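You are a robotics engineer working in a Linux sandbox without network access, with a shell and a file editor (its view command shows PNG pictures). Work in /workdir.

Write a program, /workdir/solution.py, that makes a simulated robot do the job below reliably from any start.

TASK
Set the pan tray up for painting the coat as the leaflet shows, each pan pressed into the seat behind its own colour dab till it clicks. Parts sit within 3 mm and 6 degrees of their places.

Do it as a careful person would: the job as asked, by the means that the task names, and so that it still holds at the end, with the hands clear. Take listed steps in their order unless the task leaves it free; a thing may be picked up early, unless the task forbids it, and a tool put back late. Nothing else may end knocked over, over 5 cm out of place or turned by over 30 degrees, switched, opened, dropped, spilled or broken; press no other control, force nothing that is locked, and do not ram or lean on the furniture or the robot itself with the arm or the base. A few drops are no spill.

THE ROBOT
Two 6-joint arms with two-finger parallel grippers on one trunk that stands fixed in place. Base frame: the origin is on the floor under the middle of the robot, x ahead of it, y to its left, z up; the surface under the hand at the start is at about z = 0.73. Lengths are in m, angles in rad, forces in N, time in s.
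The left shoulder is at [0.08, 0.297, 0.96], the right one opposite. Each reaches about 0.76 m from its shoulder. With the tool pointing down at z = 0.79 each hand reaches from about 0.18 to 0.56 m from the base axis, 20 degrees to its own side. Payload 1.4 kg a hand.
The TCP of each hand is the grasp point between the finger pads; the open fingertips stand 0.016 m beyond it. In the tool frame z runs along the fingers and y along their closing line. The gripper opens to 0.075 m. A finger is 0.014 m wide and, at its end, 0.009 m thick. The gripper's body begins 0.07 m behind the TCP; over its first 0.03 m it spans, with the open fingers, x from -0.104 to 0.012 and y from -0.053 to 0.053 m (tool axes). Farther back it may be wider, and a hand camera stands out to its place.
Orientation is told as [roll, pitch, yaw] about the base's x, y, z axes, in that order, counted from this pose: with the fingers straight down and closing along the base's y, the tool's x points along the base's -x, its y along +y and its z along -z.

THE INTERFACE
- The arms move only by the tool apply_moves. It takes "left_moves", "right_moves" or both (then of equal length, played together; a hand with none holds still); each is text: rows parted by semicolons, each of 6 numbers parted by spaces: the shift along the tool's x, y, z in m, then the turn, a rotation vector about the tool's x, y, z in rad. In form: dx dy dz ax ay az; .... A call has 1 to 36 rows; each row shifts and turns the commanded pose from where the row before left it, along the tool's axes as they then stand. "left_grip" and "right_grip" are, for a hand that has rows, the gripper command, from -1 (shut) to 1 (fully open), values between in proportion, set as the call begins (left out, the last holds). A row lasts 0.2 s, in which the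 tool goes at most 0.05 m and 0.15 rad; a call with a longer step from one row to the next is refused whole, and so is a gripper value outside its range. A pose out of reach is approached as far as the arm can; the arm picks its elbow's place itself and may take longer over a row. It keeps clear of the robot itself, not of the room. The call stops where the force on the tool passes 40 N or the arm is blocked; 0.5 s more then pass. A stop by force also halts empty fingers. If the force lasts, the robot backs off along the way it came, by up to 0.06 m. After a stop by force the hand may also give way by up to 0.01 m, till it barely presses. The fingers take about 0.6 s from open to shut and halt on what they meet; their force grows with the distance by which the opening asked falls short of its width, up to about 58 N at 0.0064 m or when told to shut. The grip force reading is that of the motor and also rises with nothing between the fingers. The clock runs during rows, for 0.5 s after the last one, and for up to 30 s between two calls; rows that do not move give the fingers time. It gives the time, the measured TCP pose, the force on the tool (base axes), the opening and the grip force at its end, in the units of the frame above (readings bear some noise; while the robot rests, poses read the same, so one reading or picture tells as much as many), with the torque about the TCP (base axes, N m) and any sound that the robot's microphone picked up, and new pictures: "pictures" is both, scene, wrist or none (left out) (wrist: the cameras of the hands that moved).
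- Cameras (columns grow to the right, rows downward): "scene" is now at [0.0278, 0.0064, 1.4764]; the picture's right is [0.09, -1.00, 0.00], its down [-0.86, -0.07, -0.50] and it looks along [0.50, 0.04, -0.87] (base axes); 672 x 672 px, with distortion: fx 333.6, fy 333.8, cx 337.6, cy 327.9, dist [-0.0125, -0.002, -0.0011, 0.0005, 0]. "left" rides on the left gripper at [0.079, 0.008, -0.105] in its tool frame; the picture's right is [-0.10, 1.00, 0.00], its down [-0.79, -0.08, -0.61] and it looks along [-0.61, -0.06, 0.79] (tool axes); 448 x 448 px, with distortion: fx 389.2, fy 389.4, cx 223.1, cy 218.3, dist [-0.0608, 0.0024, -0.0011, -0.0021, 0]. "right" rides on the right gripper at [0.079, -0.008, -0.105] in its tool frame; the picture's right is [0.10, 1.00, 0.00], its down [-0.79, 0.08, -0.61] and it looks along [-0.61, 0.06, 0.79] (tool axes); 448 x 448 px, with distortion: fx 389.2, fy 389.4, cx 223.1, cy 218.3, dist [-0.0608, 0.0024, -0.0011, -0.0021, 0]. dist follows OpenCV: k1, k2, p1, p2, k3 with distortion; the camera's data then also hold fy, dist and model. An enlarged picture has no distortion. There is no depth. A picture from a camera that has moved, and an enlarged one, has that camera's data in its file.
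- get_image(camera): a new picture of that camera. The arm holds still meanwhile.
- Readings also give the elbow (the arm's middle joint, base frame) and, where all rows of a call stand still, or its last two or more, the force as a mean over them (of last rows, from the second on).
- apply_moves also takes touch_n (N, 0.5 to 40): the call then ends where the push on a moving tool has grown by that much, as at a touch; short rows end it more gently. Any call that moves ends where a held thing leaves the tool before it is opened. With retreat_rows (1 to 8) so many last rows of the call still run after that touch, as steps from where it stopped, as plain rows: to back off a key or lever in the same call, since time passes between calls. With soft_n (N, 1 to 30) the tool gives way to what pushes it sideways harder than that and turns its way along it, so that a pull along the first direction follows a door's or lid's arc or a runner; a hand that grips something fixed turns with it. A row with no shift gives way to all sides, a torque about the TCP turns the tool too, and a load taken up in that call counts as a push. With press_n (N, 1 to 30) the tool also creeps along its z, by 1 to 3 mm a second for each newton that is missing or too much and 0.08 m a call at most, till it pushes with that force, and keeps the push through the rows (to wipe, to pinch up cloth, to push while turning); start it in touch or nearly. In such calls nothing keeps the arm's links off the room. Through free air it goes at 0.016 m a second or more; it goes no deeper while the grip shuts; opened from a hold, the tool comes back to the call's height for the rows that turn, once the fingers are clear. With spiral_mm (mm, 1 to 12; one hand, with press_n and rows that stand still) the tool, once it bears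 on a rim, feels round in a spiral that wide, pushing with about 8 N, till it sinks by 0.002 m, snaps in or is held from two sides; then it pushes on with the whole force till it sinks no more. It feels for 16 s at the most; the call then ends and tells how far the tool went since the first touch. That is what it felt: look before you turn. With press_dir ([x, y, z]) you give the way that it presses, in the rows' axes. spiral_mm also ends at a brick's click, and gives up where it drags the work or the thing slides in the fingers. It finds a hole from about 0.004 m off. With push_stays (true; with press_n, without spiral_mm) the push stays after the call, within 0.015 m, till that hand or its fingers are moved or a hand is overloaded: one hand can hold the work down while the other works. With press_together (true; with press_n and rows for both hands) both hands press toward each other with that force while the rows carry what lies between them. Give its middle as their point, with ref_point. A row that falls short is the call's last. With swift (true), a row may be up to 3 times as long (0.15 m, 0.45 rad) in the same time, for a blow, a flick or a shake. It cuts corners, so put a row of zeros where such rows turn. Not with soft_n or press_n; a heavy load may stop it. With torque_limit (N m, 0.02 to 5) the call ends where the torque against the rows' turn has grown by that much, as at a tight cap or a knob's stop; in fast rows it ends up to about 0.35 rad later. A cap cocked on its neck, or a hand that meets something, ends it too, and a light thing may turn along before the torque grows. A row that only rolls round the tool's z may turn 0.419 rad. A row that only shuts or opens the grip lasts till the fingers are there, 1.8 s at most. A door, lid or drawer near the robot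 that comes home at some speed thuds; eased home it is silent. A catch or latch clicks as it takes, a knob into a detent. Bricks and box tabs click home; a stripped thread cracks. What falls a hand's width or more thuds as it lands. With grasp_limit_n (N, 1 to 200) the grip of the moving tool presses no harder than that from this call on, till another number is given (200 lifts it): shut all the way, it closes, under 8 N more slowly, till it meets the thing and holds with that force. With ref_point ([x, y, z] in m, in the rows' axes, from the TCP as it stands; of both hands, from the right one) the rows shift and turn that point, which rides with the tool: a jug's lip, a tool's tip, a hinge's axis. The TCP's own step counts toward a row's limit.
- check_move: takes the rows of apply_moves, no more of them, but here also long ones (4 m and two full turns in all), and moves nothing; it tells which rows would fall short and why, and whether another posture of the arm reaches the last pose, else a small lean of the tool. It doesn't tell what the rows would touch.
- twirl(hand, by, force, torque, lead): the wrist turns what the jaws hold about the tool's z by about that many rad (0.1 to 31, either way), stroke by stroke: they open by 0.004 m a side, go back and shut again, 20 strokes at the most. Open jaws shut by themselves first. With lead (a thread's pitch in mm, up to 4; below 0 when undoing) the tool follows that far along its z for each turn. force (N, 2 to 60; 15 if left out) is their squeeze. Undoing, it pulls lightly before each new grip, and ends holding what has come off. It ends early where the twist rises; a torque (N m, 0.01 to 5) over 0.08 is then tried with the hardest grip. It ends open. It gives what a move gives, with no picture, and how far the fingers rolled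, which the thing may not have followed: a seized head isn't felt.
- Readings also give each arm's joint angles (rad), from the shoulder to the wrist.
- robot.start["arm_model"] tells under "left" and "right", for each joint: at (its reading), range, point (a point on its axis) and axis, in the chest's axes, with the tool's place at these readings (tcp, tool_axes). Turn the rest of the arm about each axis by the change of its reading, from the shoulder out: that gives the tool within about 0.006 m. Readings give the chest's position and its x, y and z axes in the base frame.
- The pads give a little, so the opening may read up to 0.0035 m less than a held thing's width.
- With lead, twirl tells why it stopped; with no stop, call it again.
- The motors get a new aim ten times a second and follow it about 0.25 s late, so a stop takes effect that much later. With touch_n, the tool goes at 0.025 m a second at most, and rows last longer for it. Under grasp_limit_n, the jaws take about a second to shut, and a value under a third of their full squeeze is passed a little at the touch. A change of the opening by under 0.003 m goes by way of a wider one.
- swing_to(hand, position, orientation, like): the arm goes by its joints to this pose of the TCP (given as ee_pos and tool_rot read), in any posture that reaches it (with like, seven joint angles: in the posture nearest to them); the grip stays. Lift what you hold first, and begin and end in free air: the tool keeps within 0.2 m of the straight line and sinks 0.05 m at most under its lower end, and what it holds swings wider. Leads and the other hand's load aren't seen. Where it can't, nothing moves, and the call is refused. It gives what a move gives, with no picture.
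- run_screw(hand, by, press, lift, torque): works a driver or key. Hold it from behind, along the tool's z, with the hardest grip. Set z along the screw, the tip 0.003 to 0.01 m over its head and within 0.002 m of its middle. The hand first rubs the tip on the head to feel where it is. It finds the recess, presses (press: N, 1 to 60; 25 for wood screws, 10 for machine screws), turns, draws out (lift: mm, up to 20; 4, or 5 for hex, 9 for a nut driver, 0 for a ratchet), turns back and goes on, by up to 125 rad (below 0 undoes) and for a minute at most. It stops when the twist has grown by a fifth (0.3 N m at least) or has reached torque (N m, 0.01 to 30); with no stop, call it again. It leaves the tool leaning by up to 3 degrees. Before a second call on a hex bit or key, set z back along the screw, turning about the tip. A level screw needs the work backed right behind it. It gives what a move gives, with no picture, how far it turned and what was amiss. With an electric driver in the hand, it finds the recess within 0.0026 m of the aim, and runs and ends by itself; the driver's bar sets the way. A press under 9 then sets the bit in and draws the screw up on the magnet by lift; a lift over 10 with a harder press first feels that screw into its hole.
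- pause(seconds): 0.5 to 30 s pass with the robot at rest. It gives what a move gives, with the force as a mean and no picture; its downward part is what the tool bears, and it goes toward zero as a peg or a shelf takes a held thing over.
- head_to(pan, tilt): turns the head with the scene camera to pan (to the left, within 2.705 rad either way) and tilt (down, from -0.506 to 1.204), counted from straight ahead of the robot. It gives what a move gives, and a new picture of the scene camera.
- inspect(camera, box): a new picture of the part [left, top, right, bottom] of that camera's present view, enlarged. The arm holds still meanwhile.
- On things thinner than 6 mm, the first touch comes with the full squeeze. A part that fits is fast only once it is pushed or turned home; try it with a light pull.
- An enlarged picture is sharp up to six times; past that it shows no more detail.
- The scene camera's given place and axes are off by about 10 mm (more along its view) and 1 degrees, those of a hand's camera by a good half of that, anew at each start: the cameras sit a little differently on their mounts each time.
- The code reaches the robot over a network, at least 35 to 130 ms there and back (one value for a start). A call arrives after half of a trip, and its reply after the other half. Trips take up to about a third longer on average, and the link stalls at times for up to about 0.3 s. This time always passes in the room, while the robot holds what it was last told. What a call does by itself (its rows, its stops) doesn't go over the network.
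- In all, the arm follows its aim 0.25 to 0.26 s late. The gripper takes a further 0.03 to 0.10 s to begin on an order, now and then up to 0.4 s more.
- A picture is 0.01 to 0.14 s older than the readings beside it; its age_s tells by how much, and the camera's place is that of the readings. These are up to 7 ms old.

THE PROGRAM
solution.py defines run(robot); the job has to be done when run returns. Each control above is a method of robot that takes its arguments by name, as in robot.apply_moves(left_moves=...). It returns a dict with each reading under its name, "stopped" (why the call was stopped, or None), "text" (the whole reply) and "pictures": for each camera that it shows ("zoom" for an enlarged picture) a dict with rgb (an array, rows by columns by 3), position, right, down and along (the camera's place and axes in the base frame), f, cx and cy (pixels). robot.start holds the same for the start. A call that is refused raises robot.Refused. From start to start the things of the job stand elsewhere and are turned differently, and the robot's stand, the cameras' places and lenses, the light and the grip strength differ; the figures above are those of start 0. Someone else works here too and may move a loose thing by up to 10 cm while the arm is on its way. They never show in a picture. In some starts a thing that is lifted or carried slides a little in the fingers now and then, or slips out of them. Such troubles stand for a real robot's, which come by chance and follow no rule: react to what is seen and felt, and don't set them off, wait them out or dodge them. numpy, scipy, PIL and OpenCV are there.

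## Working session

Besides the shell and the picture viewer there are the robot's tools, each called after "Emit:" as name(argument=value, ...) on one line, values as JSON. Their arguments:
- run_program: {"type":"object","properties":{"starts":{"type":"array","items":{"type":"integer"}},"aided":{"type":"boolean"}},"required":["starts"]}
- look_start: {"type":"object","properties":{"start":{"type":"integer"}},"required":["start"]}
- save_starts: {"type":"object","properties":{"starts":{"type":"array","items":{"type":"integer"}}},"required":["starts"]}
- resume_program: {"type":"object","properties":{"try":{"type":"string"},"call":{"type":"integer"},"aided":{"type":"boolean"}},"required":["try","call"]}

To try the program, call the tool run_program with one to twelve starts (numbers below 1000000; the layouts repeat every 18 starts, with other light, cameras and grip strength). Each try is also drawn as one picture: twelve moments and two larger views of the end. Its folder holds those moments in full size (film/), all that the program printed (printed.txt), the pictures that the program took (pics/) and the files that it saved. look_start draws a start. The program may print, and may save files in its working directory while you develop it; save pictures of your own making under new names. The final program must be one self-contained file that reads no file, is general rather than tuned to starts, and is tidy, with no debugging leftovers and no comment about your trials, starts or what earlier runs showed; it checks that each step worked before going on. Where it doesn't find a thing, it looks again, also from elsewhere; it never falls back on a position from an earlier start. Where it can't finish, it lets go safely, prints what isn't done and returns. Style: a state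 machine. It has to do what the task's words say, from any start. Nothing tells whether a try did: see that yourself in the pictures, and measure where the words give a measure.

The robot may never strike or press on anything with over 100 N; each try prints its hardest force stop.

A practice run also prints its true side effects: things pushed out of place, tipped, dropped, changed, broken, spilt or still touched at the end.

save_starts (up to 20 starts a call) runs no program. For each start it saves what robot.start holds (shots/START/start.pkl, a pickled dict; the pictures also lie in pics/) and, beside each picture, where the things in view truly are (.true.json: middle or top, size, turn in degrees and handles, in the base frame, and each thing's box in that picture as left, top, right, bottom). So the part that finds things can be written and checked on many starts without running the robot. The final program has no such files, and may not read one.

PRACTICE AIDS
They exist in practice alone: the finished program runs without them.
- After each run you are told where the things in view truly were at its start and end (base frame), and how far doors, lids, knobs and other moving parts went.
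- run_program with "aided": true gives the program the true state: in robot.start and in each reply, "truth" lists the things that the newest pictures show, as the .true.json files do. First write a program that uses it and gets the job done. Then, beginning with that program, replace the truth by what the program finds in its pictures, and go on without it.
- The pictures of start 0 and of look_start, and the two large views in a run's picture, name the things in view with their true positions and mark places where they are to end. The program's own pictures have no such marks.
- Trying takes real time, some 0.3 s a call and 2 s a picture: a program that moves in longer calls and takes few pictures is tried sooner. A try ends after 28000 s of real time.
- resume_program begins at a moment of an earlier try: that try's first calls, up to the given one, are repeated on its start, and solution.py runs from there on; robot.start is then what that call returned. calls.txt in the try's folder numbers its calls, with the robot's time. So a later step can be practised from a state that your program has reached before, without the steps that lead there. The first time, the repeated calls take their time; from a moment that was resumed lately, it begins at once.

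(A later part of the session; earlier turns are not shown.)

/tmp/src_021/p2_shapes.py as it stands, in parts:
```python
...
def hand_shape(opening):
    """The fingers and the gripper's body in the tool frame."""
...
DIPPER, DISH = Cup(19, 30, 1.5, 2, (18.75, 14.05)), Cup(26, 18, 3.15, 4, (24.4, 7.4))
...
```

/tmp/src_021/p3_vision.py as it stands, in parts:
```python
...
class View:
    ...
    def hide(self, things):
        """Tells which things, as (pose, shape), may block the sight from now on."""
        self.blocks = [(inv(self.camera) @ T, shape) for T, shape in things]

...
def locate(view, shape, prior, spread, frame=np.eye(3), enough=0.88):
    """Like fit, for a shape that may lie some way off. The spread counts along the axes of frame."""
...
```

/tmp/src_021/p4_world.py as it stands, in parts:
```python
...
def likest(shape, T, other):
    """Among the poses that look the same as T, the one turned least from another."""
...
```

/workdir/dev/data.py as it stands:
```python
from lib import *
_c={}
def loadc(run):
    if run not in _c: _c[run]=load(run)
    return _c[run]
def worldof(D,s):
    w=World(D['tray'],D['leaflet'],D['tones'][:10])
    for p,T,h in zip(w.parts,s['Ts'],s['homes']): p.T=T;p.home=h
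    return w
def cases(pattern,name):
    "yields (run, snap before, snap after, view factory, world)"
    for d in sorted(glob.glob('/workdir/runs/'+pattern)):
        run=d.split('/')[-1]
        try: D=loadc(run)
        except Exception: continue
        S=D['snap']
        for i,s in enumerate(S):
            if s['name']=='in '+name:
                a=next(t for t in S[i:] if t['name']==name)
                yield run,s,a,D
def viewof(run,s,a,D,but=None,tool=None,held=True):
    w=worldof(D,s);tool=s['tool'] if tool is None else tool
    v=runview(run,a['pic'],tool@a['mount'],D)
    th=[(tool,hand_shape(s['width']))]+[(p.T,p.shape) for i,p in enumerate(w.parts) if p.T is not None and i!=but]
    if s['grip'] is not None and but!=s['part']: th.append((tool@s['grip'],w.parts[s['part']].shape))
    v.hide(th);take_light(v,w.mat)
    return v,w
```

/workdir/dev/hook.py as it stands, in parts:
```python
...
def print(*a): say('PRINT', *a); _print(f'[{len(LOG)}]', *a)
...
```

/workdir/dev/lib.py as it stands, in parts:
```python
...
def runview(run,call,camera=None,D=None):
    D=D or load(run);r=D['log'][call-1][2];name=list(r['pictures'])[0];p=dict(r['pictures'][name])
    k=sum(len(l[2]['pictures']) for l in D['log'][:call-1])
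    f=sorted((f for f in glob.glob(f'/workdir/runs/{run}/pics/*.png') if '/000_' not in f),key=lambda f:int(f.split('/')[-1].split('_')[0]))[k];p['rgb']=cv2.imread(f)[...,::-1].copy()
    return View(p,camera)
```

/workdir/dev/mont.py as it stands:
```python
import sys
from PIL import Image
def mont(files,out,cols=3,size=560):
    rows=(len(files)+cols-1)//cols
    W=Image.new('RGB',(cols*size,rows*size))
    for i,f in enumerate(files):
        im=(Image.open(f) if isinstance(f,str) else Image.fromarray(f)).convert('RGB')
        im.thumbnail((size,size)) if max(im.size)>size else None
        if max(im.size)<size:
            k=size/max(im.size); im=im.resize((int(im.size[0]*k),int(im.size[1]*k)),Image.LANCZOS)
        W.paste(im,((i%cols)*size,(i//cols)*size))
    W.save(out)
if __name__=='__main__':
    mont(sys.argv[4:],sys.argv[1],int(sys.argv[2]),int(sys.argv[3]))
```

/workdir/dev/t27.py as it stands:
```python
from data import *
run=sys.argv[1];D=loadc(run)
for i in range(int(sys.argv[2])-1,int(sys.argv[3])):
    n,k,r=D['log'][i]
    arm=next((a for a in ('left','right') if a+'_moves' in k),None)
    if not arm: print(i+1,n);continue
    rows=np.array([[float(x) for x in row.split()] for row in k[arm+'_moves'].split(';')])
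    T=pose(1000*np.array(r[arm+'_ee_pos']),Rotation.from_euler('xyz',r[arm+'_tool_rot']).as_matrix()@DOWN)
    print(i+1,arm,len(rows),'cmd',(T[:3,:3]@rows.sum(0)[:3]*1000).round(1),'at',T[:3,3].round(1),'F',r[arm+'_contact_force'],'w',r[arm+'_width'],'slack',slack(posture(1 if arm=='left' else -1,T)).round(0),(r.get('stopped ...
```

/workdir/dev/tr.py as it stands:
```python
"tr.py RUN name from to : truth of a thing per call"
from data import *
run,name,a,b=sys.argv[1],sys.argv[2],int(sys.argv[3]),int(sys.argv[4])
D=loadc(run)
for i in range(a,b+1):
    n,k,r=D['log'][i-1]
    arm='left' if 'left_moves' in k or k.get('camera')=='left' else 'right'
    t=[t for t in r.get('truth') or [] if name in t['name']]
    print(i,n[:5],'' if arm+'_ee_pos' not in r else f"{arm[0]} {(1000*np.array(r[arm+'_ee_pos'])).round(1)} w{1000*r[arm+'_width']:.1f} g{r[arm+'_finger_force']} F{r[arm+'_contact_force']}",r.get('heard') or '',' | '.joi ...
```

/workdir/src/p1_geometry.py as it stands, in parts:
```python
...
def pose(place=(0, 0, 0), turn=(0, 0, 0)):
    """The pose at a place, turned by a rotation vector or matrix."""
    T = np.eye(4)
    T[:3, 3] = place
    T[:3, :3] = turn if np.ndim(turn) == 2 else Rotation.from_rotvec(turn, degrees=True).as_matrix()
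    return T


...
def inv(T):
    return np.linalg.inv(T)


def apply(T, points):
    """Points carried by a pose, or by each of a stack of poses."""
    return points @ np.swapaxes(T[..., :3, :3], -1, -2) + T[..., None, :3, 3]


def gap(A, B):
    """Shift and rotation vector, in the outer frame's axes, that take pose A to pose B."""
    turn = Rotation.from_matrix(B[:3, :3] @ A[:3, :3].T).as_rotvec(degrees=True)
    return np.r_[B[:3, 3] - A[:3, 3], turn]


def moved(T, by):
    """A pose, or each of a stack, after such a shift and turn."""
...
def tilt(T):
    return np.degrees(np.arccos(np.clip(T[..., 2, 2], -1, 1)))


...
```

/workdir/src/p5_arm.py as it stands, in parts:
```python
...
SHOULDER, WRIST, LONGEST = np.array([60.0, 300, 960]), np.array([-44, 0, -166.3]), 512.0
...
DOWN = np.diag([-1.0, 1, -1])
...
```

Emit:
run_program(starts=[5,1,10,17], aided=true)

```text
start 5: the program ran to its end; ended at 293 s after 130 calls; force stops 0; side effects: none; picture: runs/022_start5/film.png
truly, at the start (base frame, m): steel dipper middle [0.363, -0.085, 0.751], turned -172.0 degrees; mixing dish middle [0.586, -0.115, 0.747], turned -40.0 degrees; blue sable brush middle [0.426, -0.172, 0.751], turned -180.0 degrees; yellow sable brush middle [0.486, -0.172, 0.751], turned -180.0 degrees; olive green pan middle [0.42, 0.385, 0.745], turned -90.0 degrees; ultramarine blue pan middle [0.419, 0.336, 0.745], turned 31.0 degrees; lemon yellow pan middle [0.42, 0.269, 0.745], turned -90.0 degrees; crimson red pan middle [0.495, 0.385, 0.745], turned -90.0 degrees; chestnut orange pan middle [0.495, 0.327, 0.745], turned -90.0 degrees; rose pink pan middle [0.495, 0.269, 0.745], turned -90.0 degrees; white pan middle [0.57, 0.385, 0.745], turned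 -90.0 degrees; black pan middle [0.585, 0.322, 0.745], turned 147.0 degrees; violet pan middle [0.57, 0.269, 0.745], turned -90.0 degrees; umber brown pan middle [0.657, 0.397, 0.745], turned -26.0 degrees; pan tray work mat middle [0.54, 0.08, 0.742], turned -90.0 degrees; pan tray middle [0.55, 0.08, 0.755], turned -90.0 degrees
truly, at the end (base frame, m): steel dipper middle [0.363, -0.085, 0.751], turned -172.0 degrees; steel dipper middle [0.781, -0.244, 0.745], turned -25.0 degrees; mixing dish middle [0.586, -0.115, 0.747], turned -40.0 degrees; black brush rest middle [0.486, 0.133, 0.761], turned 90.0 degrees; blue sable brush middle [0.426, -0.172, 0.751], turned -180.0 degrees; yellow sable brush middle [0.486, -0.172, 0.751], turned -180.0 degrees; olive green pan middle [0.42, 0.385, 0.745], turned -90.0 degrees; ultramarine blue pan middle [0.419, 0.336, 0.745], turned 31.0 degrees; lemon yellow pan middle [0.42, 0.269, 0.745], turned -90.0 degrees; crimson red pan middle [0.495, 0.385, 0.745], turned -90.0 degrees; chestnut orange pan middle [0.495, 0.327, 0.745], turned -90.0 degrees; rose pink pan middle [0.495, 0.269, 0.745], turned -90.0 degrees; white pan middle [0.57, 0.385, 0.745], turned -90.0 degrees; black pan middle [0.585, 0.322, 0.745], turned 147.0 degrees; violet pan middle [0.57, 0.269, 0.745], turned -90.0 degrees; umber brown pan middle [0.657, 0.397, 0.745], turned -26.0 degrees
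[58] back dipper: no hand can get hold of it
[60] back dipper: no hand can get hold of it
[130] Not done: pan 1 of the back row is not in its place.
[130] Not done: pan 2 of the back row is not in its place.
[130] Not done: pan 3 of the back row is not in its place.
[130] Not done: pan 4 of the back row is not in its place.
[130] Not done: pan 5 of the back row is not in its place.
[130] Not done: pan 1 of the front row is not in its place.
[130] Not done: pan 2 of the front row is not in its place.
[130] Not done: pan 3 of the front row is not in its place.
[130] Not done: pan 4 of the front row is not in its place.
[130] Not done: pan 5 of the front row is not in its place.
[130] Not done: back dipper is not in its place.
[130] Not done: front dipper is not in its place.
[130] Not done: mixing dish is not in its place.
[130] Not done: blue brush is not in its place.
[130] Not done: yellow brush is not in its place.
real 345 cpu 134 calls 130 catches 0 pops 0

start 1: the program ran to its end; ended at 215 s after 124 calls; force stops 0; side effects: none; picture: runs/022_start1/film.png
truly, at the start (base frame, m): steel dipper middle [0.53, -0.309, 0.753], turned -16.0 degrees; mixing dish middle [0.357, -0.064, 0.744], turned -125.0 degrees; black brush rest middle [0.685, -0.03, 0.75], turned 156.0 degrees; blue sable brush middle [0.426, -0.222, 0.751], turned -180.0 degrees; yellow sable brush middle [0.486, -0.222, 0.751], turned -180.0 degrees; olive green pan middle [0.44, 0.335, 0.745], turned -94.0 degrees; ultramarine blue pan middle [0.42, 0.277, 0.745], turned -90.0 degrees; lemon yellow pan middle [0.42, 0.219, 0.745], turned -90.0 degrees; crimson red pan middle [0.495, 0.335, 0.745], turned -90.0 degrees; chestnut orange pan middle [0.495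, 0.277, 0.745], turned -90.0 degrees; rose pink pan middle [0.495, 0.219, 0.745], turned -90.0 degrees; white pan middle [0.59, 0.335, 0.745], turned 177.0 degrees; black pan middle [0.57, 0.277, 0.745], turned -90.0 degrees; violet pan middle [0.57, 0.219, 0.745], turned -90.0 degrees; umber brown pan middle [0.642, 0.352, 0.745], turned 84.0 degrees; pan tray work mat middle [0.54, 0.03, 0.742], turned -90.0 degrees
truly, at the end (base frame, m): steel dipper middle [0.53, -0.309, 0.753], turned -16.0 degrees; steel dipper middle [0.619, -0.068, 0.764], turned -101.0 degrees; mixing dish middle [0.356, -0.064, 0.744], turned -125.0 degrees; black brush rest middle [0.486, 0.083, 0.761], turned 90.0 degrees; blue sable brush middle [0.426, -0.222, 0.751], turned -180.0 degrees; yellow sable brush middle [0.486, -0.222, 0.751], turned -180.0 degrees; olive green pan middle [0.44, 0.335, 0.745], turned -94.0 degrees; ultramarine blue pan middle [0.42, 0.277, 0.745], turned -90.0 degrees; lemon yellow pan middle [0.42, 0.219, 0.745], turned -90.0 degrees; crimson red pan middle [0.495, 0.335, 0.745], turned -90.0 degrees; chestnut orange pan middle [0.495, 0.277, 0.745], turned -90.0 degrees; rose pink pan middle [0.495, 0.219, 0.745], turned -90.0 degrees; white pan middle [0.59, 0.335, 0.745], turned 177.0 degrees; black pan middle [0.57, 0.277, 0.745], turned -90.0 degrees; violet pan middle [0.57, 0.219, 0.745], turned -90.0 degrees; umber brown pan middle [0.642, 0.352, 0.745], turned 84.0 degrees
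[124] Not done: pan 1 of the back row is not in its place.
[124] Not done: pan 2 of the back row is not in its place.
[124] Not done: pan 3 of the back row is not in its place.
[124] Not done: pan 4 of the back row is not in its place.
[124] Not done: pan 5 of the back row is not in its place.
[124] Not done: pan 1 of the front row is not in its place.
[124] Not done: pan 2 of the front row is not in its place.
[124] Not done: pan 3 of the front row is not in its place.
[124] Not done: pan 4 of the front row is not in its place.
[124] Not done: pan 5 of the front row is not in its place.
[124] Not done: front dipper is not in its place.
[124] Not done: mixing dish is not in its place.
[124] Not done: blue brush is not in its place.
[124] Not done: yellow brush is not in its place.
real 277 cpu 90 calls 124 catches 0 pops 0

start 10: the program ran to its end; ended at 214 s after 110 calls; force stops 0; side effects: none; picture: runs/022_start10/film.png
truly, at the start (base frame, m): steel dipper middle [0.504, -0.439, 0.745], turned 32.0 degrees; steel dipper middle [0.674, -0.279, 0.75], turned 72.0 degrees; mixing dish middle [0.304, -0.248, 0.744], turned -92.0 degrees; blue sable brush middle [0.376, -0.272, 0.751], turned 180.0 degrees; yellow sable brush middle [0.436, -0.272, 0.751], turned 180.0 degrees; olive green pan middle [0.37, 0.285, 0.745], turned -90.0 degrees; ultramarine blue pan middle [0.37, 0.227, 0.745], turned -90.0 degrees; lemon yellow pan middle [0.37, 0.169, 0.745], turned -90.0 degrees; crimson red pan middle [0.445, 0.285, 0.745], turned -90.0 degrees; chestnut orange pan middle [0.431, 0.218, 0.745], turned 158.0 degrees; rose pink pan middle [0.445, 0.169, 0.745], turned -90.0 degrees; white pan middle [0.52, 0.285, 0.745],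 turned -90.0 degrees; black pan middle [0.52, 0.227, 0.745], turned -90.0 degrees; violet pan middle [0.531, 0.179, 0.745], turned -52.0 degrees; umber brown pan middle [0.613, 0.277, 0.745], turned 38.0 degrees; pan tray middle [0.5, -0.02, 0.755], turned -90.0 degrees
truly, at the end (base frame, m): steel dipper middle [0.504, -0.439, 0.745], turned 32.0 degrees; steel dipper middle [0.569, -0.118, 0.764], turned 179.0 degrees; mixing dish middle [0.304, -0.248, 0.744], turned -92.0 degrees; black brush rest middle [0.436, 0.033, 0.761], turned 90.0 degrees; blue sable brush middle [0.376, -0.272, 0.751], turned 180.0 degrees; yellow sable brush middle [0.436, -0.272, 0.751], turned 180.0 degrees; olive green pan middle [0.37, 0.285, 0.745], turned -90.0 degrees; ultramarine blue pan middle [0.37, 0.227, 0.745], turned -90.0 degrees; lemon yellow pan middle [0.37, 0.169, 0.745], turned -90.0 degrees; crimson red pan middle [0.445, 0.285, 0.745], turned -90.0 degrees; chestnut orange pan middle [0.431, 0.218, 0.745], turned 158.0 degrees; rose pink pan middle [0.445, 0.169, 0.745], turned -90.0 degrees; white pan middle [0.52, 0.285, 0.745], turned -90.0 degrees; black pan middle [0.52, 0.227, 0.745], turned -90.0 degrees; violet pan middle [0.531, 0.179, 0.745], turned -52.0 degrees; umber brown pan middle [0.613, 0.277, 0.745], turned 38.0 degrees
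[110] Not done: pan 1 of the back row is not in its place.
[110] Not done: pan 2 of the back row is not in its place.
[110] Not done: pan 3 of the back row is not in its place.
[110] Not done: pan 4 of the back row is not in its place.
[110] Not done: pan 5 of the back row is not in its place.
[110] Not done: pan 1 of the front row is not in its place.
[110] Not done: pan 2 of the front row is not in its place.
[110] Not done: pan 3 of the front row is not in its place.
[110] Not done: pan 4 of the front row is not in its place.
[110] Not done: pan 5 of the front row is not in its place.
[110] Not done: front dipper is not in its place.
[110] Not done: mixing dish is not in its place.
[110] Not done: blue brush is not in its place.
[110] Not done: yellow brush is not in its place.
real 276 cpu 87 calls 110 catches 0 pops 0

start 17: the program ran to its end; ended at 200 s after 92 calls; force stops 0; side effects: none; picture: runs/022_start17/film.png
truly, at the start (base frame, m): steel dipper middle [0.456, -0.363, 0.753], turned 106.0 degrees; steel dipper middle [0.527, -0.332, 0.753], turned -87.0 degrees; mixing dish middle [0.665, -0.317, 0.739], turned 133.0 degrees; black brush rest middle [0.328, -0.149, 0.75], turned -167.0 degrees; blue sable brush middle [0.326, -0.272, 0.751], turned -180.0 degrees; yellow sable brush middle [0.386, -0.272, 0.751], turned -180.0 degrees; olive green pan middle [0.301, 0.269, 0.745], turned 84.0 degrees; ultramarine blue pan middle [0.32, 0.227, 0.745], turned -90.0 degrees; lemon yellow pan middle [0.32, 0.169, 0.745], turned -90.0 degrees; crimson red pan middle [0.395, 0.285, 0.745], turned -90.0 degrees; chestnut orange pan middle [0.401, 0.214, 0.745], turned 104.0 degrees; rose pink pan middle [0.395, 0.169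, 0.745], turned -90.0 degrees; white pan middle [0.47, 0.285, 0.745], turned -90.0 degrees; black pan middle [0.47, 0.227, 0.745], turned -90.0 degrees; violet pan middle [0.47, 0.169, 0.745], turned -90.0 degrees; umber brown pan middle [0.545, 0.285, 0.745], turned -90.0 degrees
truly, at the end (base frame, m): steel dipper middle [0.456, -0.363, 0.753], turned 106.0 degrees; steel dipper middle [0.527, -0.332, 0.753], turned -87.0 degrees; mixing dish middle [0.39, -0.117, 0.758], turned 100.0 degrees; black brush rest middle [0.328, -0.149, 0.75], turned -167.0 degrees; blue sable brush middle [0.326, -0.272, 0.751], turned -180.0 degrees; yellow sable brush middle [0.386, -0.272, 0.751], turned -180.0 degrees; olive green pan middle [0.301, 0.269, 0.745], turned 84.0 degrees; ultramarine blue pan middle [0.32, 0.227, 0.745], turned -90.0 degrees; lemon yellow pan middle [0.32, 0.169, 0.745], turned -90.0 degrees; crimson red pan middle [0.395, 0.285, 0.745], turned -90.0 degrees; chestnut orange pan middle [0.401, 0.214, 0.745], turned 104.0 degrees; rose pink pan middle [0.395, 0.169, 0.745], turned -90.0 degrees; white pan middle [0.47, 0.285, 0.745], turned -90.0 degrees; black pan middle [0.47, 0.227, 0.745], turned -90.0 degrees; violet pan middle [0.47, 0.169, 0.745], turned -90.0 degrees; umber brown pan middle [0.545, 0.285, 0.745], turned -90.0 degrees
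[26] mixing dish: the right arm was stopped: stopped in row 9 (right hand): the held thing left the tool; the commanded pose is now the measured one
[92] Not done: pan 1 of the back row is not in its place.
[92] Not done: pan 2 of the back row is not in its place.
[92] Not done: pan 3 of the back row is not in its place.
[92] Not done: pan 4 of the back row is not in its place.
[92] Not done: pan 5 of the back row is not in its place.
[92] Not done: pan 1 of the front row is not in its place.
[92] Not done: pan 2 of the front row is not in its place.
[92] Not done: pan 3 of the front row is not in its place.
[92] Not done: pan 4 of the front row is not in its place.
[92] Not done: pan 5 of the front row is not in its place.
[92] Not done: back dipper is not in its place.
[92] Not done: front dipper is not in its place.
[92] Not done: brush rest is not in its place.
[92] Not done: blue brush is not in its place.
[92] Not done: yellow brush is not in its place.
real 258 cpu 93 calls 92 catches 0 pops 0
```

```bash
cd /workdir; for s in 5 1 10 17; do echo "--- $s"; grep -v "Not done" runs/022_start$s/trace.txt | cut -c1-170 | sed -n '7,34p'; done
```

```text
--- 5
[10 t55.6]   mount [ 1.49  6.94 -2.96]
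[11 t64.3] == back dipper at [ 775. -261.  745.] tilt 0: right c37.9 w4/26 lean 45,0 slack 12,41 via [429. -62. 753.]
[13 t71.5]   spot 0.80 d [0. 0. 0. 0. 0. 0.] err [  6.3 -25.   -0.7   2.3  -2.   -0.6]
[16 t78.9] survey tray [565.28  56.59] missing [] doubted []
[16 t78.9] == back dipper at [ 775. -261.  745.] tilt 1: right c38.0 w4/26 lean 44,0 slack 11,41 via [429. -62. 753.]
[18 t90.8]   spot 0.75 d [-10.9  -6.2   2.8  -3.   -2.3   0. ] err [ -9.4 -25.1  -0.7  -0.7  -4.3  -0.5]
[21 t94.0]   spot 0.78 d [ 1.9 -1.5  0.1 -0.1 -0.   0. ] err [ -7.6 -26.5  -0.7  -0.7  -4.4  -0.5]
[27 t100.2]   feel 0.22 w 0.1 grip-plan [-0.7  0.4  1.  -0.2 -0.1 -0. ]
[29 t106.6]   feel 0.25 w 0.1 grip-plan [-0.6  0.4  0.9 -0.2  0.2 -0. ]
[51 t129.3]   sink 21 miss [ -1.4  -0.7 -21.5] lead [  5.9   1.3 -12.2] Fz 8.1
[58 t140.0] survey tray [565.28  56.59] missing [] doubted []
[58 t140.0]   choose
[58 t140.0] PRINT back dipper: no hand can get hold of it
[58 t140.0]   recover
[60 t140.0] survey tray [565.28  56.59] missing [] doubted []
[60 t140.0]   choose
[60 t140.0] PRINT back dipper: no hand can get hold of it
[60 t140.0]   recover
[62 t140.0] survey tray [565.28  56.59] missing [] doubted []
[62 t140.0] == brush rest at [ 690. -314.  747.] tilt 12: right c16.1 w8/24 lean 28,10 slack 21,26 via [414.  -1. 750.]
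[64 t186.6]   spot 0.83 d [-4.  -7.2  4.9 -0.   0.   0. ] err [  0.3 -32.4   4.2   1.9  -2.3  -0.6]
[67 t189.7]   spot 0.73 d [ 0.   0.6 -0.3 -0.  -0.   0. ] err [  0.3 -31.8   4.    1.9  -2.3  -0.6]
[72 t194.9]   feel 0.89 w 6.3 grip-plan [ 0.5  0.2  2.3 -0.1  3.5 -0. ]
[74 t203.3]   feel 0.85 w 6.3 grip-plan [ 0.5  0.2  2.4 -0.1  3.3 -0. ]
[87 t216.5]   sink 12 miss [ 0.2  0.5 -1.8] lead [  1.3  -2.3 -13.6] Fz 5.3
[93 t226.4] survey tray [565.28  56.59] missing [] doubted []
[93 t226.4] == brush rest at [421.   3. 750.] tilt 0: left c1.8 w8/22 lean 0,0 slack 21,7 
[95 t236.9]   spot 0.64 d [ 1.5 -0.3  0.2 -0.1  1.7  0. ] err [ 16.  -21.2  -0.3  -1.6  -0.1  -0.8]
--- 1
[10 t55.5]   mount [-6.97 -1.8   1.66]
[11 t64.0] == back dipper at [ 752. -290.  745.] tilt 0: right c29.2 w4/24 lean 38,15 slack 11,42 via [414. -71. 753.]
[13 t70.8]   spot 0.64 d [ -3.9  -2.2 -10.7  -0.4  -0.3  -0. ] err [ -8.6  30.2 -13.1  -4.2  -1.5   4. ]
[16 t73.9]   spot 0.58 d [ 0.6  0.8 -0.7 -0.   0.2 -0. ] err [ -7.6  31.1 -13.5  -4.2  -1.3   4. ]
[22 t80.2]   feel 0.76 w 3.4 grip-plan [ 0.2  0.4  5.4 -0.2  4.4 -0. ]
[24 t86.4]   feel 0.81 w 3.4 grip-plan [ 0.4  0.5  5.1 -0.3  4.5 -0.1]
[39 t101.5]   sink 14 miss [ 0.7 -0.6 -4.2] lead [ -1.4   2.6 -12.7] Fz 4.1
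[46 t111.5] survey tray [548.82  49.86] missing [] doubted []
[46 t111.5] == back dipper at [419. -72. 753.] tilt 0: right c12.2 w38/52 lean 30,30 slack 52,7 
[48 t122.1]   spot 0.72 d [-0.6 -6.5  0.8 -0.9  1.  -0. ] err [-1.9 27.5 -1.1 -4.6 -0.2  4. ]
[50 t124.1]   spot 0.74 d [ 0.2  0.2  0.3 -0.  -0.2 -0. ] err [-2.1 27.9 -0.9 -4.7 -0.3  4. ]
[59 t133.7]   feel 0.74 w 37.1 grip-plan [-1.2  0.1  0.9  0.  -0.4 -0. ]
[61 t137.7]   feel 0.88 w 37.1 grip-plan [-0.9  0.1 -0.2  0.  -1.3 -0. ]
[61 t137.7]   bearing 0.95 d [-1.6  0.3 -3.2 -0.9  0.9 -2.2] off [ 0.9  1.2 23.7 -0.2 -0.9  0. ]
[68 t144.5]   feel 0.88 w 37.1 grip-plan [-0.9  0.1 -0.3  0.  -1.3 -0. ]
[68 t144.5]   bearing 0.93 d [-0.3  1.1 -0.1 -0.1  0.   0.1] off [-1.   0.1  6.9 -0.3  0.2  0. ]
[82 t158.1]   sink 14 miss [ 1.4  0.2 -0.7] lead [ -3.8  -2.3 -15.7] Fz 4.2
[83 t158.1]   feel 0.81 w 37.1 grip-plan [-1.   0.1 -0.5  0.  -1.7 -0. ]
[83 t158.1]   bearing 0.92 d [ 0.1  0.1  0.7 -0.   0.1  0. ] off [ 1.6  0.4  0.3  0.4 -0.7 -0. ]
[84 t160.2]   pressed: clicked False offers 0
[88 t164.0]   bearing 0.95 d [ 0.  -0.6 -1.3  0.1 -0.1 -0. ] 
[88 t164.0]   check 0.77 off [ 0.1  0.  -0.1  0.   1.4 -0. ] home True
[88 t164.0] == brush rest at [684.  -9. 750.] tilt 1: right c23.6 w8/26 lean 45,30 slack 1,8 
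[90 t170.4]   spot 0.84 d [ 0.7 -6.3  3.3  0.   1.  -0. ] err [-2.  27.3 -2.8 -4.4  0.4  2.9]
[94 t174.6]   spot 0.72 d [-0.  -0.7 -0.1 -0.1  0.1 -0. ] err [-1.8 26.9 -2.8 -4.5  0.5  2.9]
[102 t183.0]   feel 0.75 w 6.9 grip-plan [ 4.2  0.   0.9 -0.1  4.8 -0.1]
[104 t188.5]   feel 0.66 w 6.8 grip-plan [ 6.4  0.1  0.6 -0.2  0.9 -0.1]
[104 t188.5]   bearing 0.88 d [-0.7 -2.9  0.7 -0.2 -0.9 -1.4] off [-1.7 -4.8 17.1 -0.5 -4.9 -1.3]
--- 10
[10 t55.8]   mount [-5.23 -4.31 11.03]
[11 t64.8] == back dipper at [ 662. -278.  750.] tilt 16: right c18.2 w4/24 lean 19,0 slack 24,52 via [341. -77. 753.]
[13 t71.1]   spot 0.66 d [-5.9  2.7  6.1  0.   0.   0. ] err [-15.    0.9   4.7   0.5  -0.4  -2.1]
[15 t73.7]   spot 0.63 d [ 0.7 -0.2 -1.2 -0.   0.  -0. ] err [-14.3   0.7   3.5   0.5  -0.4  -2.1]
[21 t80.7]   feel 0.69 w 2.8 grip-plan [ 0.5 -0.9  1.3 -0.   0.3  0. ]
[23 t86.5]   feel 0.59 w 2.8 grip-plan [ 0.4 -0.8  1.9 -0.  -0.2  0. ]
[34 t99.1]   sink 10 miss [-0.5  0.5  0.8] lead [  4.2   0.1 -13.1] Fz 6.1
[40 t108.2] survey tray [491.75 -18.08] missing [] doubted []
[40 t108.2] == back dipper at [341. -76. 753.] tilt 1: right c4.7 w38/52 lean 20,20 slack 47,42 
[42 t119.0]   spot 0.77 d [ 1.2  0.3 -1.5  0.2  0.1  0. ] err [-9.4 -1.4 -1.3  0.8 -0.4 -2.1]
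[44 t121.1]   spot 0.72 d [-0.6  1.1 -0.1 -0.  -0.1  0. ] err [-10.2  -0.2  -1.4   0.7  -0.4  -2.1]
[50 t129.0]   feel 0.86 w 37.3 grip-plan [ 0.1  0.1  1.  -0.2  0.6  0.1]
[52 t132.8]   feel 0.77 w 37.3 grip-plan [ 0.2  0.2  1.  -0.2  0.4  0.1]
[52 t132.8]   bearing 0.94 d [-2.5  1.5  0.4  0.6  0.1  0.5] off [-0.   4.3 27.9  0.4 -0.7  0. ]
[54 t135.7]   feel 0.84 w 37.3 grip-plan [ 0.1  0.2  1.  -0.2  0.4  0.1]
[54 t135.7]   bearing 0.92 d [ 0.2  0.  -0.3 -0.1  0.  -0.1] off [-0.2  1.1  9.3  0.1  0.2 -0. ]
[67 t150.1]   sink 13 miss [ 0.6  0.4 -0.9] lead [ -1.2  -0.2 -15.8] Fz 5.0
[68 t150.1]   feel 0.86 w 37.3 grip-plan [ 0.1  0.2  1.  -0.2  0.4  0.1]
[68 t150.1]   bearing 0.93 d [ 0.5 -0.5  0.9  0.2 -0.1 -0. ] off [ 1.3  0.1  0.1  0.3 -0.4  0. ]
[69 t151.8]   pressed: clicked False offers 0
[72 t154.8]   bearing 0.92 d [-0.6  0.7 -1.4 -0.1  0.   0.1] 
[72 t154.8]   check 0.86 off [ 1.  -0.   0.3 -0.  -0.3  0. ] home True
[72 t154.8] == brush rest at [ 729. -351.  742.] tilt 1: right c23.2 w8/26 lean 45,30 slack 25,62 
[74 t162.8]   spot 0.91 d [-1.7  1.3  1.3  1.   0.6  0. ] err [-11.6  -2.6   1.9   2.    0.2  -1.8]
[77 t166.2]   spot 0.85 d [-0.6 -2.9  0.1  0.2  0.3  0. ] err [-11.5  -5.8   2.6   2.1   0.6  -1.8]
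[83 t173.0]   feel 0.75 w 6.8 grip-plan [ 4.2  0.   3.4  0.1 -3.9 -0.2]
[85 t180.2]   feel 0.80 w 6.8 grip-plan [ 4.4  0.1  3.2  0.1 -3.7 -0.1]
[85 t180.2]   bearing 0.93 d [ 0.8 -0.8 -1.1  0.1  0.3  0.3] off [ 2.9 -1.4 28.6  0.5  0.3  0.3]
--- 17
[10 t56.1]   mount [ 2.47  1.78 -5.09]
[11 t65.1] == mixing dish at [ 668. -310.  739.] tilt 0: right c17.0 w4/20 lean 25,0 slack 24,53 via [303. -74. 747.]
[13 t71.2]   spot 0.58 d [0. 0. 0. 0. 0. 0.] err [14.2  2.6 -4.8 -3.1  3.  -0. ]
[16 t78.9] survey tray [452.61 -13.44] missing [] doubted []
[16 t78.9] == mixing dish at [ 668. -310.  739.] tilt 1: right c16.8 w4/20 lean 24,0 slack 22,53 via [303. -74. 747.]
[18 t90.0]   spot 0.60 d [-10.5  14.8  -6.8   0.5  -3.    0. ] err [ -4.2  16.1 -13.9  -2.6   0.   -0.1]
[21 t93.7]   spot 0.56 d [ 4.2  0.  -0.2  0.2 -0.2  0. ] err [ -0.4  15.6 -14.1  -2.4  -0.1  -0.1]
[25 t98.2]   feel 0.67 w 3.0 grip-plan [ 0.   0.5  2.1  0.2 -0.2  0. ]
[26 t101.6]   MOVE {} F [-2.7, -0.9, 0.2] w 0.0 stopped in row 9 (right hand): the held thing left the tool; the commanded pose is now the measured one 
[26 t101.6] PRINT mixing dish: the right arm was stopped: stopped in row 9 (right hand): the held thing left the tool; the commanded pose is now the measured one
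[28 t107.6]   recover
[29 t107.6]   feel 0.22 w 0.0 grip-plan [ 0.3 -0.  -0.2 -0.  -0.1  0. ]
[50 t128.7]   sink 20 miss [  0.1  -0.3 -17.9] lead [  1.2  -0.8 -12.6] Fz 10.2
[56 t137.9] survey tray [452.61 -13.44] missing [] doubted []
[56 t137.9] == mixing dish at [ 647. -293.  739.] tilt 0: right c13.0 w52/66 lean 30,30 slack 35,54 
[58 t154.6]   spot 0.59 d [ 0.7  2.5 -0.1  1.6 -0.1  0. ] err [  0.6  11.8 -12.6  -1.    0.4  -0.1]
[60 t157.0]   spot 0.56 d [-0.9 -0.3  2.4  0.1  0.4 -0. ] err [ 0.9 11.1 -9.9 -0.9  0.8 -0.1]
[67 t165.0]   feel 0.69 w 48.7 grip-plan [ 0.4  0.1  0.4  0.3 -1.7 -0.2]
[69 t170.3]   feel 0.64 w 48.7 grip-plan [ 0.3  0.1  0.5  0.3 -2.  -0.2]
[69 t170.3]   bearing 0.93 d [ 4.1 -8.4  1.7 -0.5  1.5 -0. ] off [ 7.7 -7.3 20.2 -0.6  0.6  0. ]
[72 t174.2]   feel 0.64 w 48.7 grip-plan [ 0.   0.2  0.9  0.4 -2.1 -0.2]
[72 t174.2]   bearing 0.92 d [ 0.6 -0.8  0.3 -0.1 -0.2  0. ] off [ 2.1 -0.7 12.6 -0.1 -0.7  0. ]
[84 t186.8]   sink 12 miss [ 0.9  0.4 -2. ] lead [ -3.9   0.1 -15.3] Fz 8.4
[85 t186.8]   feel 0.65 w 48.7 grip-plan [-0.1  0.2  0.4  0.4 -2.4 -0.2]
[85 t186.8]   bearing 0.88 d [ 0.2 -0.4  1.4 -0.  -0.   0.1] off [ 1.1 -0.  -0.1 -0.3 -0.6  0. ]
[86 t190.5]   pressed: clicked False offers 0
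[89 t193.2]   bearing 0.93 d [-0.4  0.7 -1.9 -0.1  0.  -0.1] 
[89 t193.2]   check 0.82 off [ 0.4  0.3  0.1  0.9  0.5 -0. ] home True
```

```bash
cd /workdir; python3 dev/mont.py /tmp/m.jpg 4 448 runs/022_start5/ov_0018_spot.jpg runs/022_start5/ov_0021_spot.jpg runs/022_start5/ov_0027_feel.jpg runs/022_start1/ov_0016_spot.jpg runs/022_start1/ov_0022_feel.jpg runs/022_start10/ov_0021_feel.jpg runs/022_start17/ov_0021_spot.jpg runs/022_start17/ov_0025_feel.jpg; cd dev; python3 t27.py 022_start5 17 28; python3 tr.py 022_start5 "steel dipper" 18 28 | cut -c1-200
```

```text
17 right 30 cmd [ 464.  -139.3   13. ] at [ 736.1 -236.5  799.9] F [-2.2, -0.3, -0.2] w 0.0263 slack 16.0  
18 get_image
19 right 4 cmd [ -1.6   4.9 -27. ] at [ 736.  -234.3  773.7] F [-0.2, -0.1, 0.2] w 0.0263 slack 16.0  
20 right 2 cmd [-1.5  2.4 -3.5] at [ 735.4 -231.1  769.5] F [-10.9, -1.1, 2.0] w 0.0263 slack 16.0  
21 get_image
22 right 3 cmd [ 11.6   0.2 -14.7] at [ 745.7 -230.2  750.8] F [5.2, 0.7, 0.6] w 0.0263 slack -0.0  
23 right 2 cmd [ 1.6 -0.5  1.6] at [ 749.5 -229.7  756. ] F [-1.0, 0.2, 0.1] w 0.0263 slack 1.0  
24 right 2 cmd [-0.4 -0.8 -1.4] at [ 747.9 -230.3  753.9] F [0.3, 0.0, -0.2] w 0.0263 slack 2.0  
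25 right 1 cmd [0. 0. 0.] at [ 747.8 -229.5  751.6] F [4.9, 0.1, -0.1] w 0.0001 slack 1.0  
26 right 4 cmd [ 1.7  0.7 16.7] at [ 747.1 -230.1  759.5] F [-0.4, 0.5, -0.8] w 0.0001 slack 2.0  
27 get_image
28 right 22 cmd [-355.1   53.4  125.8] at [408.3 -52.4 793.1] F [-0.1, 0.7, 1.0] w 0.0001 slack 34.0  
18 get_i   [363. -85. 751.] yaw -172.0 tilt 27.0 | [ 767. -236.  745.] yaw 2.0 tilt 0.0
19 apply r [ 736.  -234.3  773.7] w26.3 g0.0 F[-0.2, -0.1, 0.2]  [363. -85. 751.] yaw -172.0 tilt 27.0 | [ 767. -236.  745.] yaw 2.0 tilt 0.0
20 apply r [ 735.4 -231.1  769.5] w26.3 g0.0 F[-10.9, -1.1, 2.0]  [363. -85. 751.] yaw -172.0 tilt 27.0 | [ 767. -236.  745.] yaw 2.0 tilt 0.0
21 get_i   [363. -85. 751.] yaw -172.0 tilt 27.0 | [ 767. -236.  745.] yaw 2.0 tilt 0.0
22 apply r [ 745.7 -230.2  750.8] w26.3 g0.1 F[5.2, 0.7, 0.6]  [363. -85. 751.] yaw -172.0 tilt 27.0 | [ 772. -236.  745.] yaw 3.0 tilt 0.0
23 apply r [ 749.5 -229.7  756. ] w26.3 g0.0 F[-1.0, 0.2, 0.1]  [363. -85. 751.] yaw -172.0 tilt 27.0 | [ 774. -236.  745.] yaw 3.0 tilt 0.0
24 apply r [ 747.9 -230.3  753.9] w26.3 g0.0 F[0.3, 0.0, -0.2]  [363. -85. 751.] yaw -172.0 tilt 27.0 | [ 774. -236.  745.] yaw 3.0 tilt 0.0
25 apply r [ 747.8 -229.5  751.6] w0.1 g37.9 F[4.9, 0.1, -0.1]  [363. -85. 751.] yaw -172.0 tilt 27.0 | [ 781. -244.  745.] yaw -25.0 tilt 0.0
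26 apply r [ 747.1 -230.1  759.5] w0.1 g38.0 F[-0.4, 0.5, -0.8]  [363. -85. 751.] yaw -172.0 tilt 27.0 | [ 781. -244.  745.] yaw -25.0 tilt 0.0
27 get_i   [363. -85. 751.] yaw -172.0 tilt 27.0 | [ 781. -244.  745.] yaw -25.0 tilt 0.0
28 apply r [408.3 -52.4 793.1] w0.1 g37.7 F[-0.1, 0.7, 1.0]  [363. -85. 751.] yaw -172.0 tilt 27.0 | [ 781. -244.  745.] yaw -25.0 tilt 0.0
```

View /tmp/m.jpg

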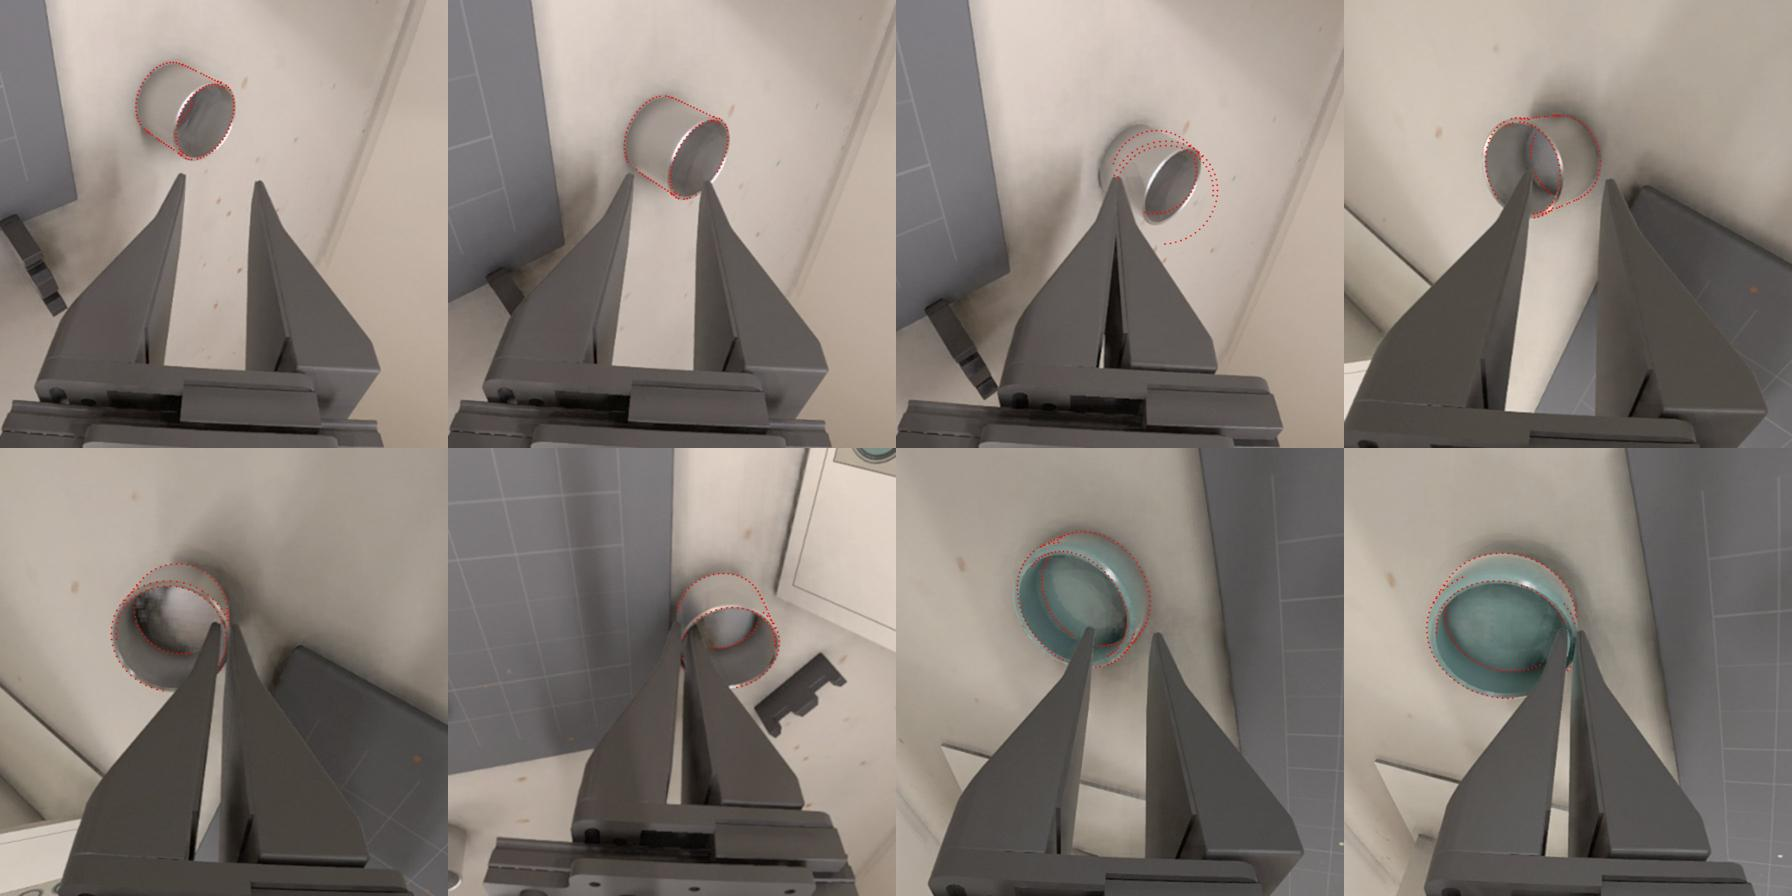

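```bash
cd /workdir/dev; cat > t52.py <<'EOF'
from data import *
run='022_start5';D=loadc(run)
S=D['snap']
sp=[s for s in S if s['name']=='spot'][2];leg=sp['leg'];T0=sp['Ts'][10]
print('tool at hover, in cup frame (world axes)',sp['tool'][:3,3]-T0[:3,3]);aim=likest(DIPPER,T0,leg['start'])@leg['entry'];print('aim',aim[:3,3]-T0[:3,3]);print(aim[:3,:3])
f=next(s for s in S if s['name']=='feel')
v=runview(run,27,f['tool']@f['mount'],D);v.hide([(f['tool'],hand_shape(3))])
prior=pose((14,-8,0))@T0
T,sup,_=locate(v,DIPPER,prior,(8,8,6,1.5,1.5,6));print('after',sup,T[:3,3]-prior[:3,3],tilt(T))
# path by readings
def rd(i):
    r=D['log'][i-1][2];return pose(1000*np.array(r['right_ee_pos']),Rotation.from_euler('xyz',r['right_tool_rot']).as_matrix()@DOWN)
e=gap(rd(20)@pose(WRIST),sp['tool']@pose(WRIST))
for i in (20,22,23,24,25,26):
    T=moved(rd(i)@pose(WRIST),e)@pose(-WRIST)
    tips=apply(T,np.array([(0,13,16),(0,-13,16.)]))-T0[:3,3]
    print(i,(inv(aim)@T)[:3,3].round(1),tips.round(1).tolist(),D['log'][i-1][2]['right_joint angles'])
EOF
python3 t52.py
```

```text
tool at hover, in cup frame (world axes) [-37.95   1.42  32.12]
aim [-24.53   1.41  16.07]
[[ 0.06  0.71  0.71]
 [ 1.   -0.04 -0.04]
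 [ 0.    0.71 -0.71]]
after 0.8791478963790463 [ 4.79 -2.44  0.09] 0.8169644219517903
20 [ -0.8   1.9 -20.8] [[-17.5, 0.2, 30.2], [-35.7, 1.2, 11.6]] [0.052, 1.318, 0.0, 0.796, 0.312, 1.635, 1.651]
22 [ 0.7 -4.2  0. ] [[-7.0, 1.2, 10.6], [-25.7, 2.3, -7.4]] [0.051, 1.497, 0.0, 0.489, 0.468, 1.623, 1.655]
23 [ 1.4  2.2 -1.4] [[-3.4, 1.7, 16.6], [-21.6, 2.8, -1.9]] [0.051, 1.475, 0.0, 0.529, 0.421, 1.625, 1.655]
24 [ 0.8 -0.4 -1. ] [[-5.0, 1.1, 14.5], [-23.2, 2.2, -4.0]] [0.051, 1.466, 0.0, 0.555, 0.408, 1.625, 1.655]
25 [ 1.5 -2.1  0.6] [[-5.0, 1.8, 12.0], [-23.3, 2.9, -6.4]] [0.052, 1.477, 0.0, 0.541, 0.415, 1.628, 1.655]
26 [ 0.9  3.  -5.4] [[-5.7, 1.3, 19.8], [-24.1, 2.4, 1.5]] [0.051, 1.457, 0.0, 0.546, 0.435, 1.627, 1.656]
```

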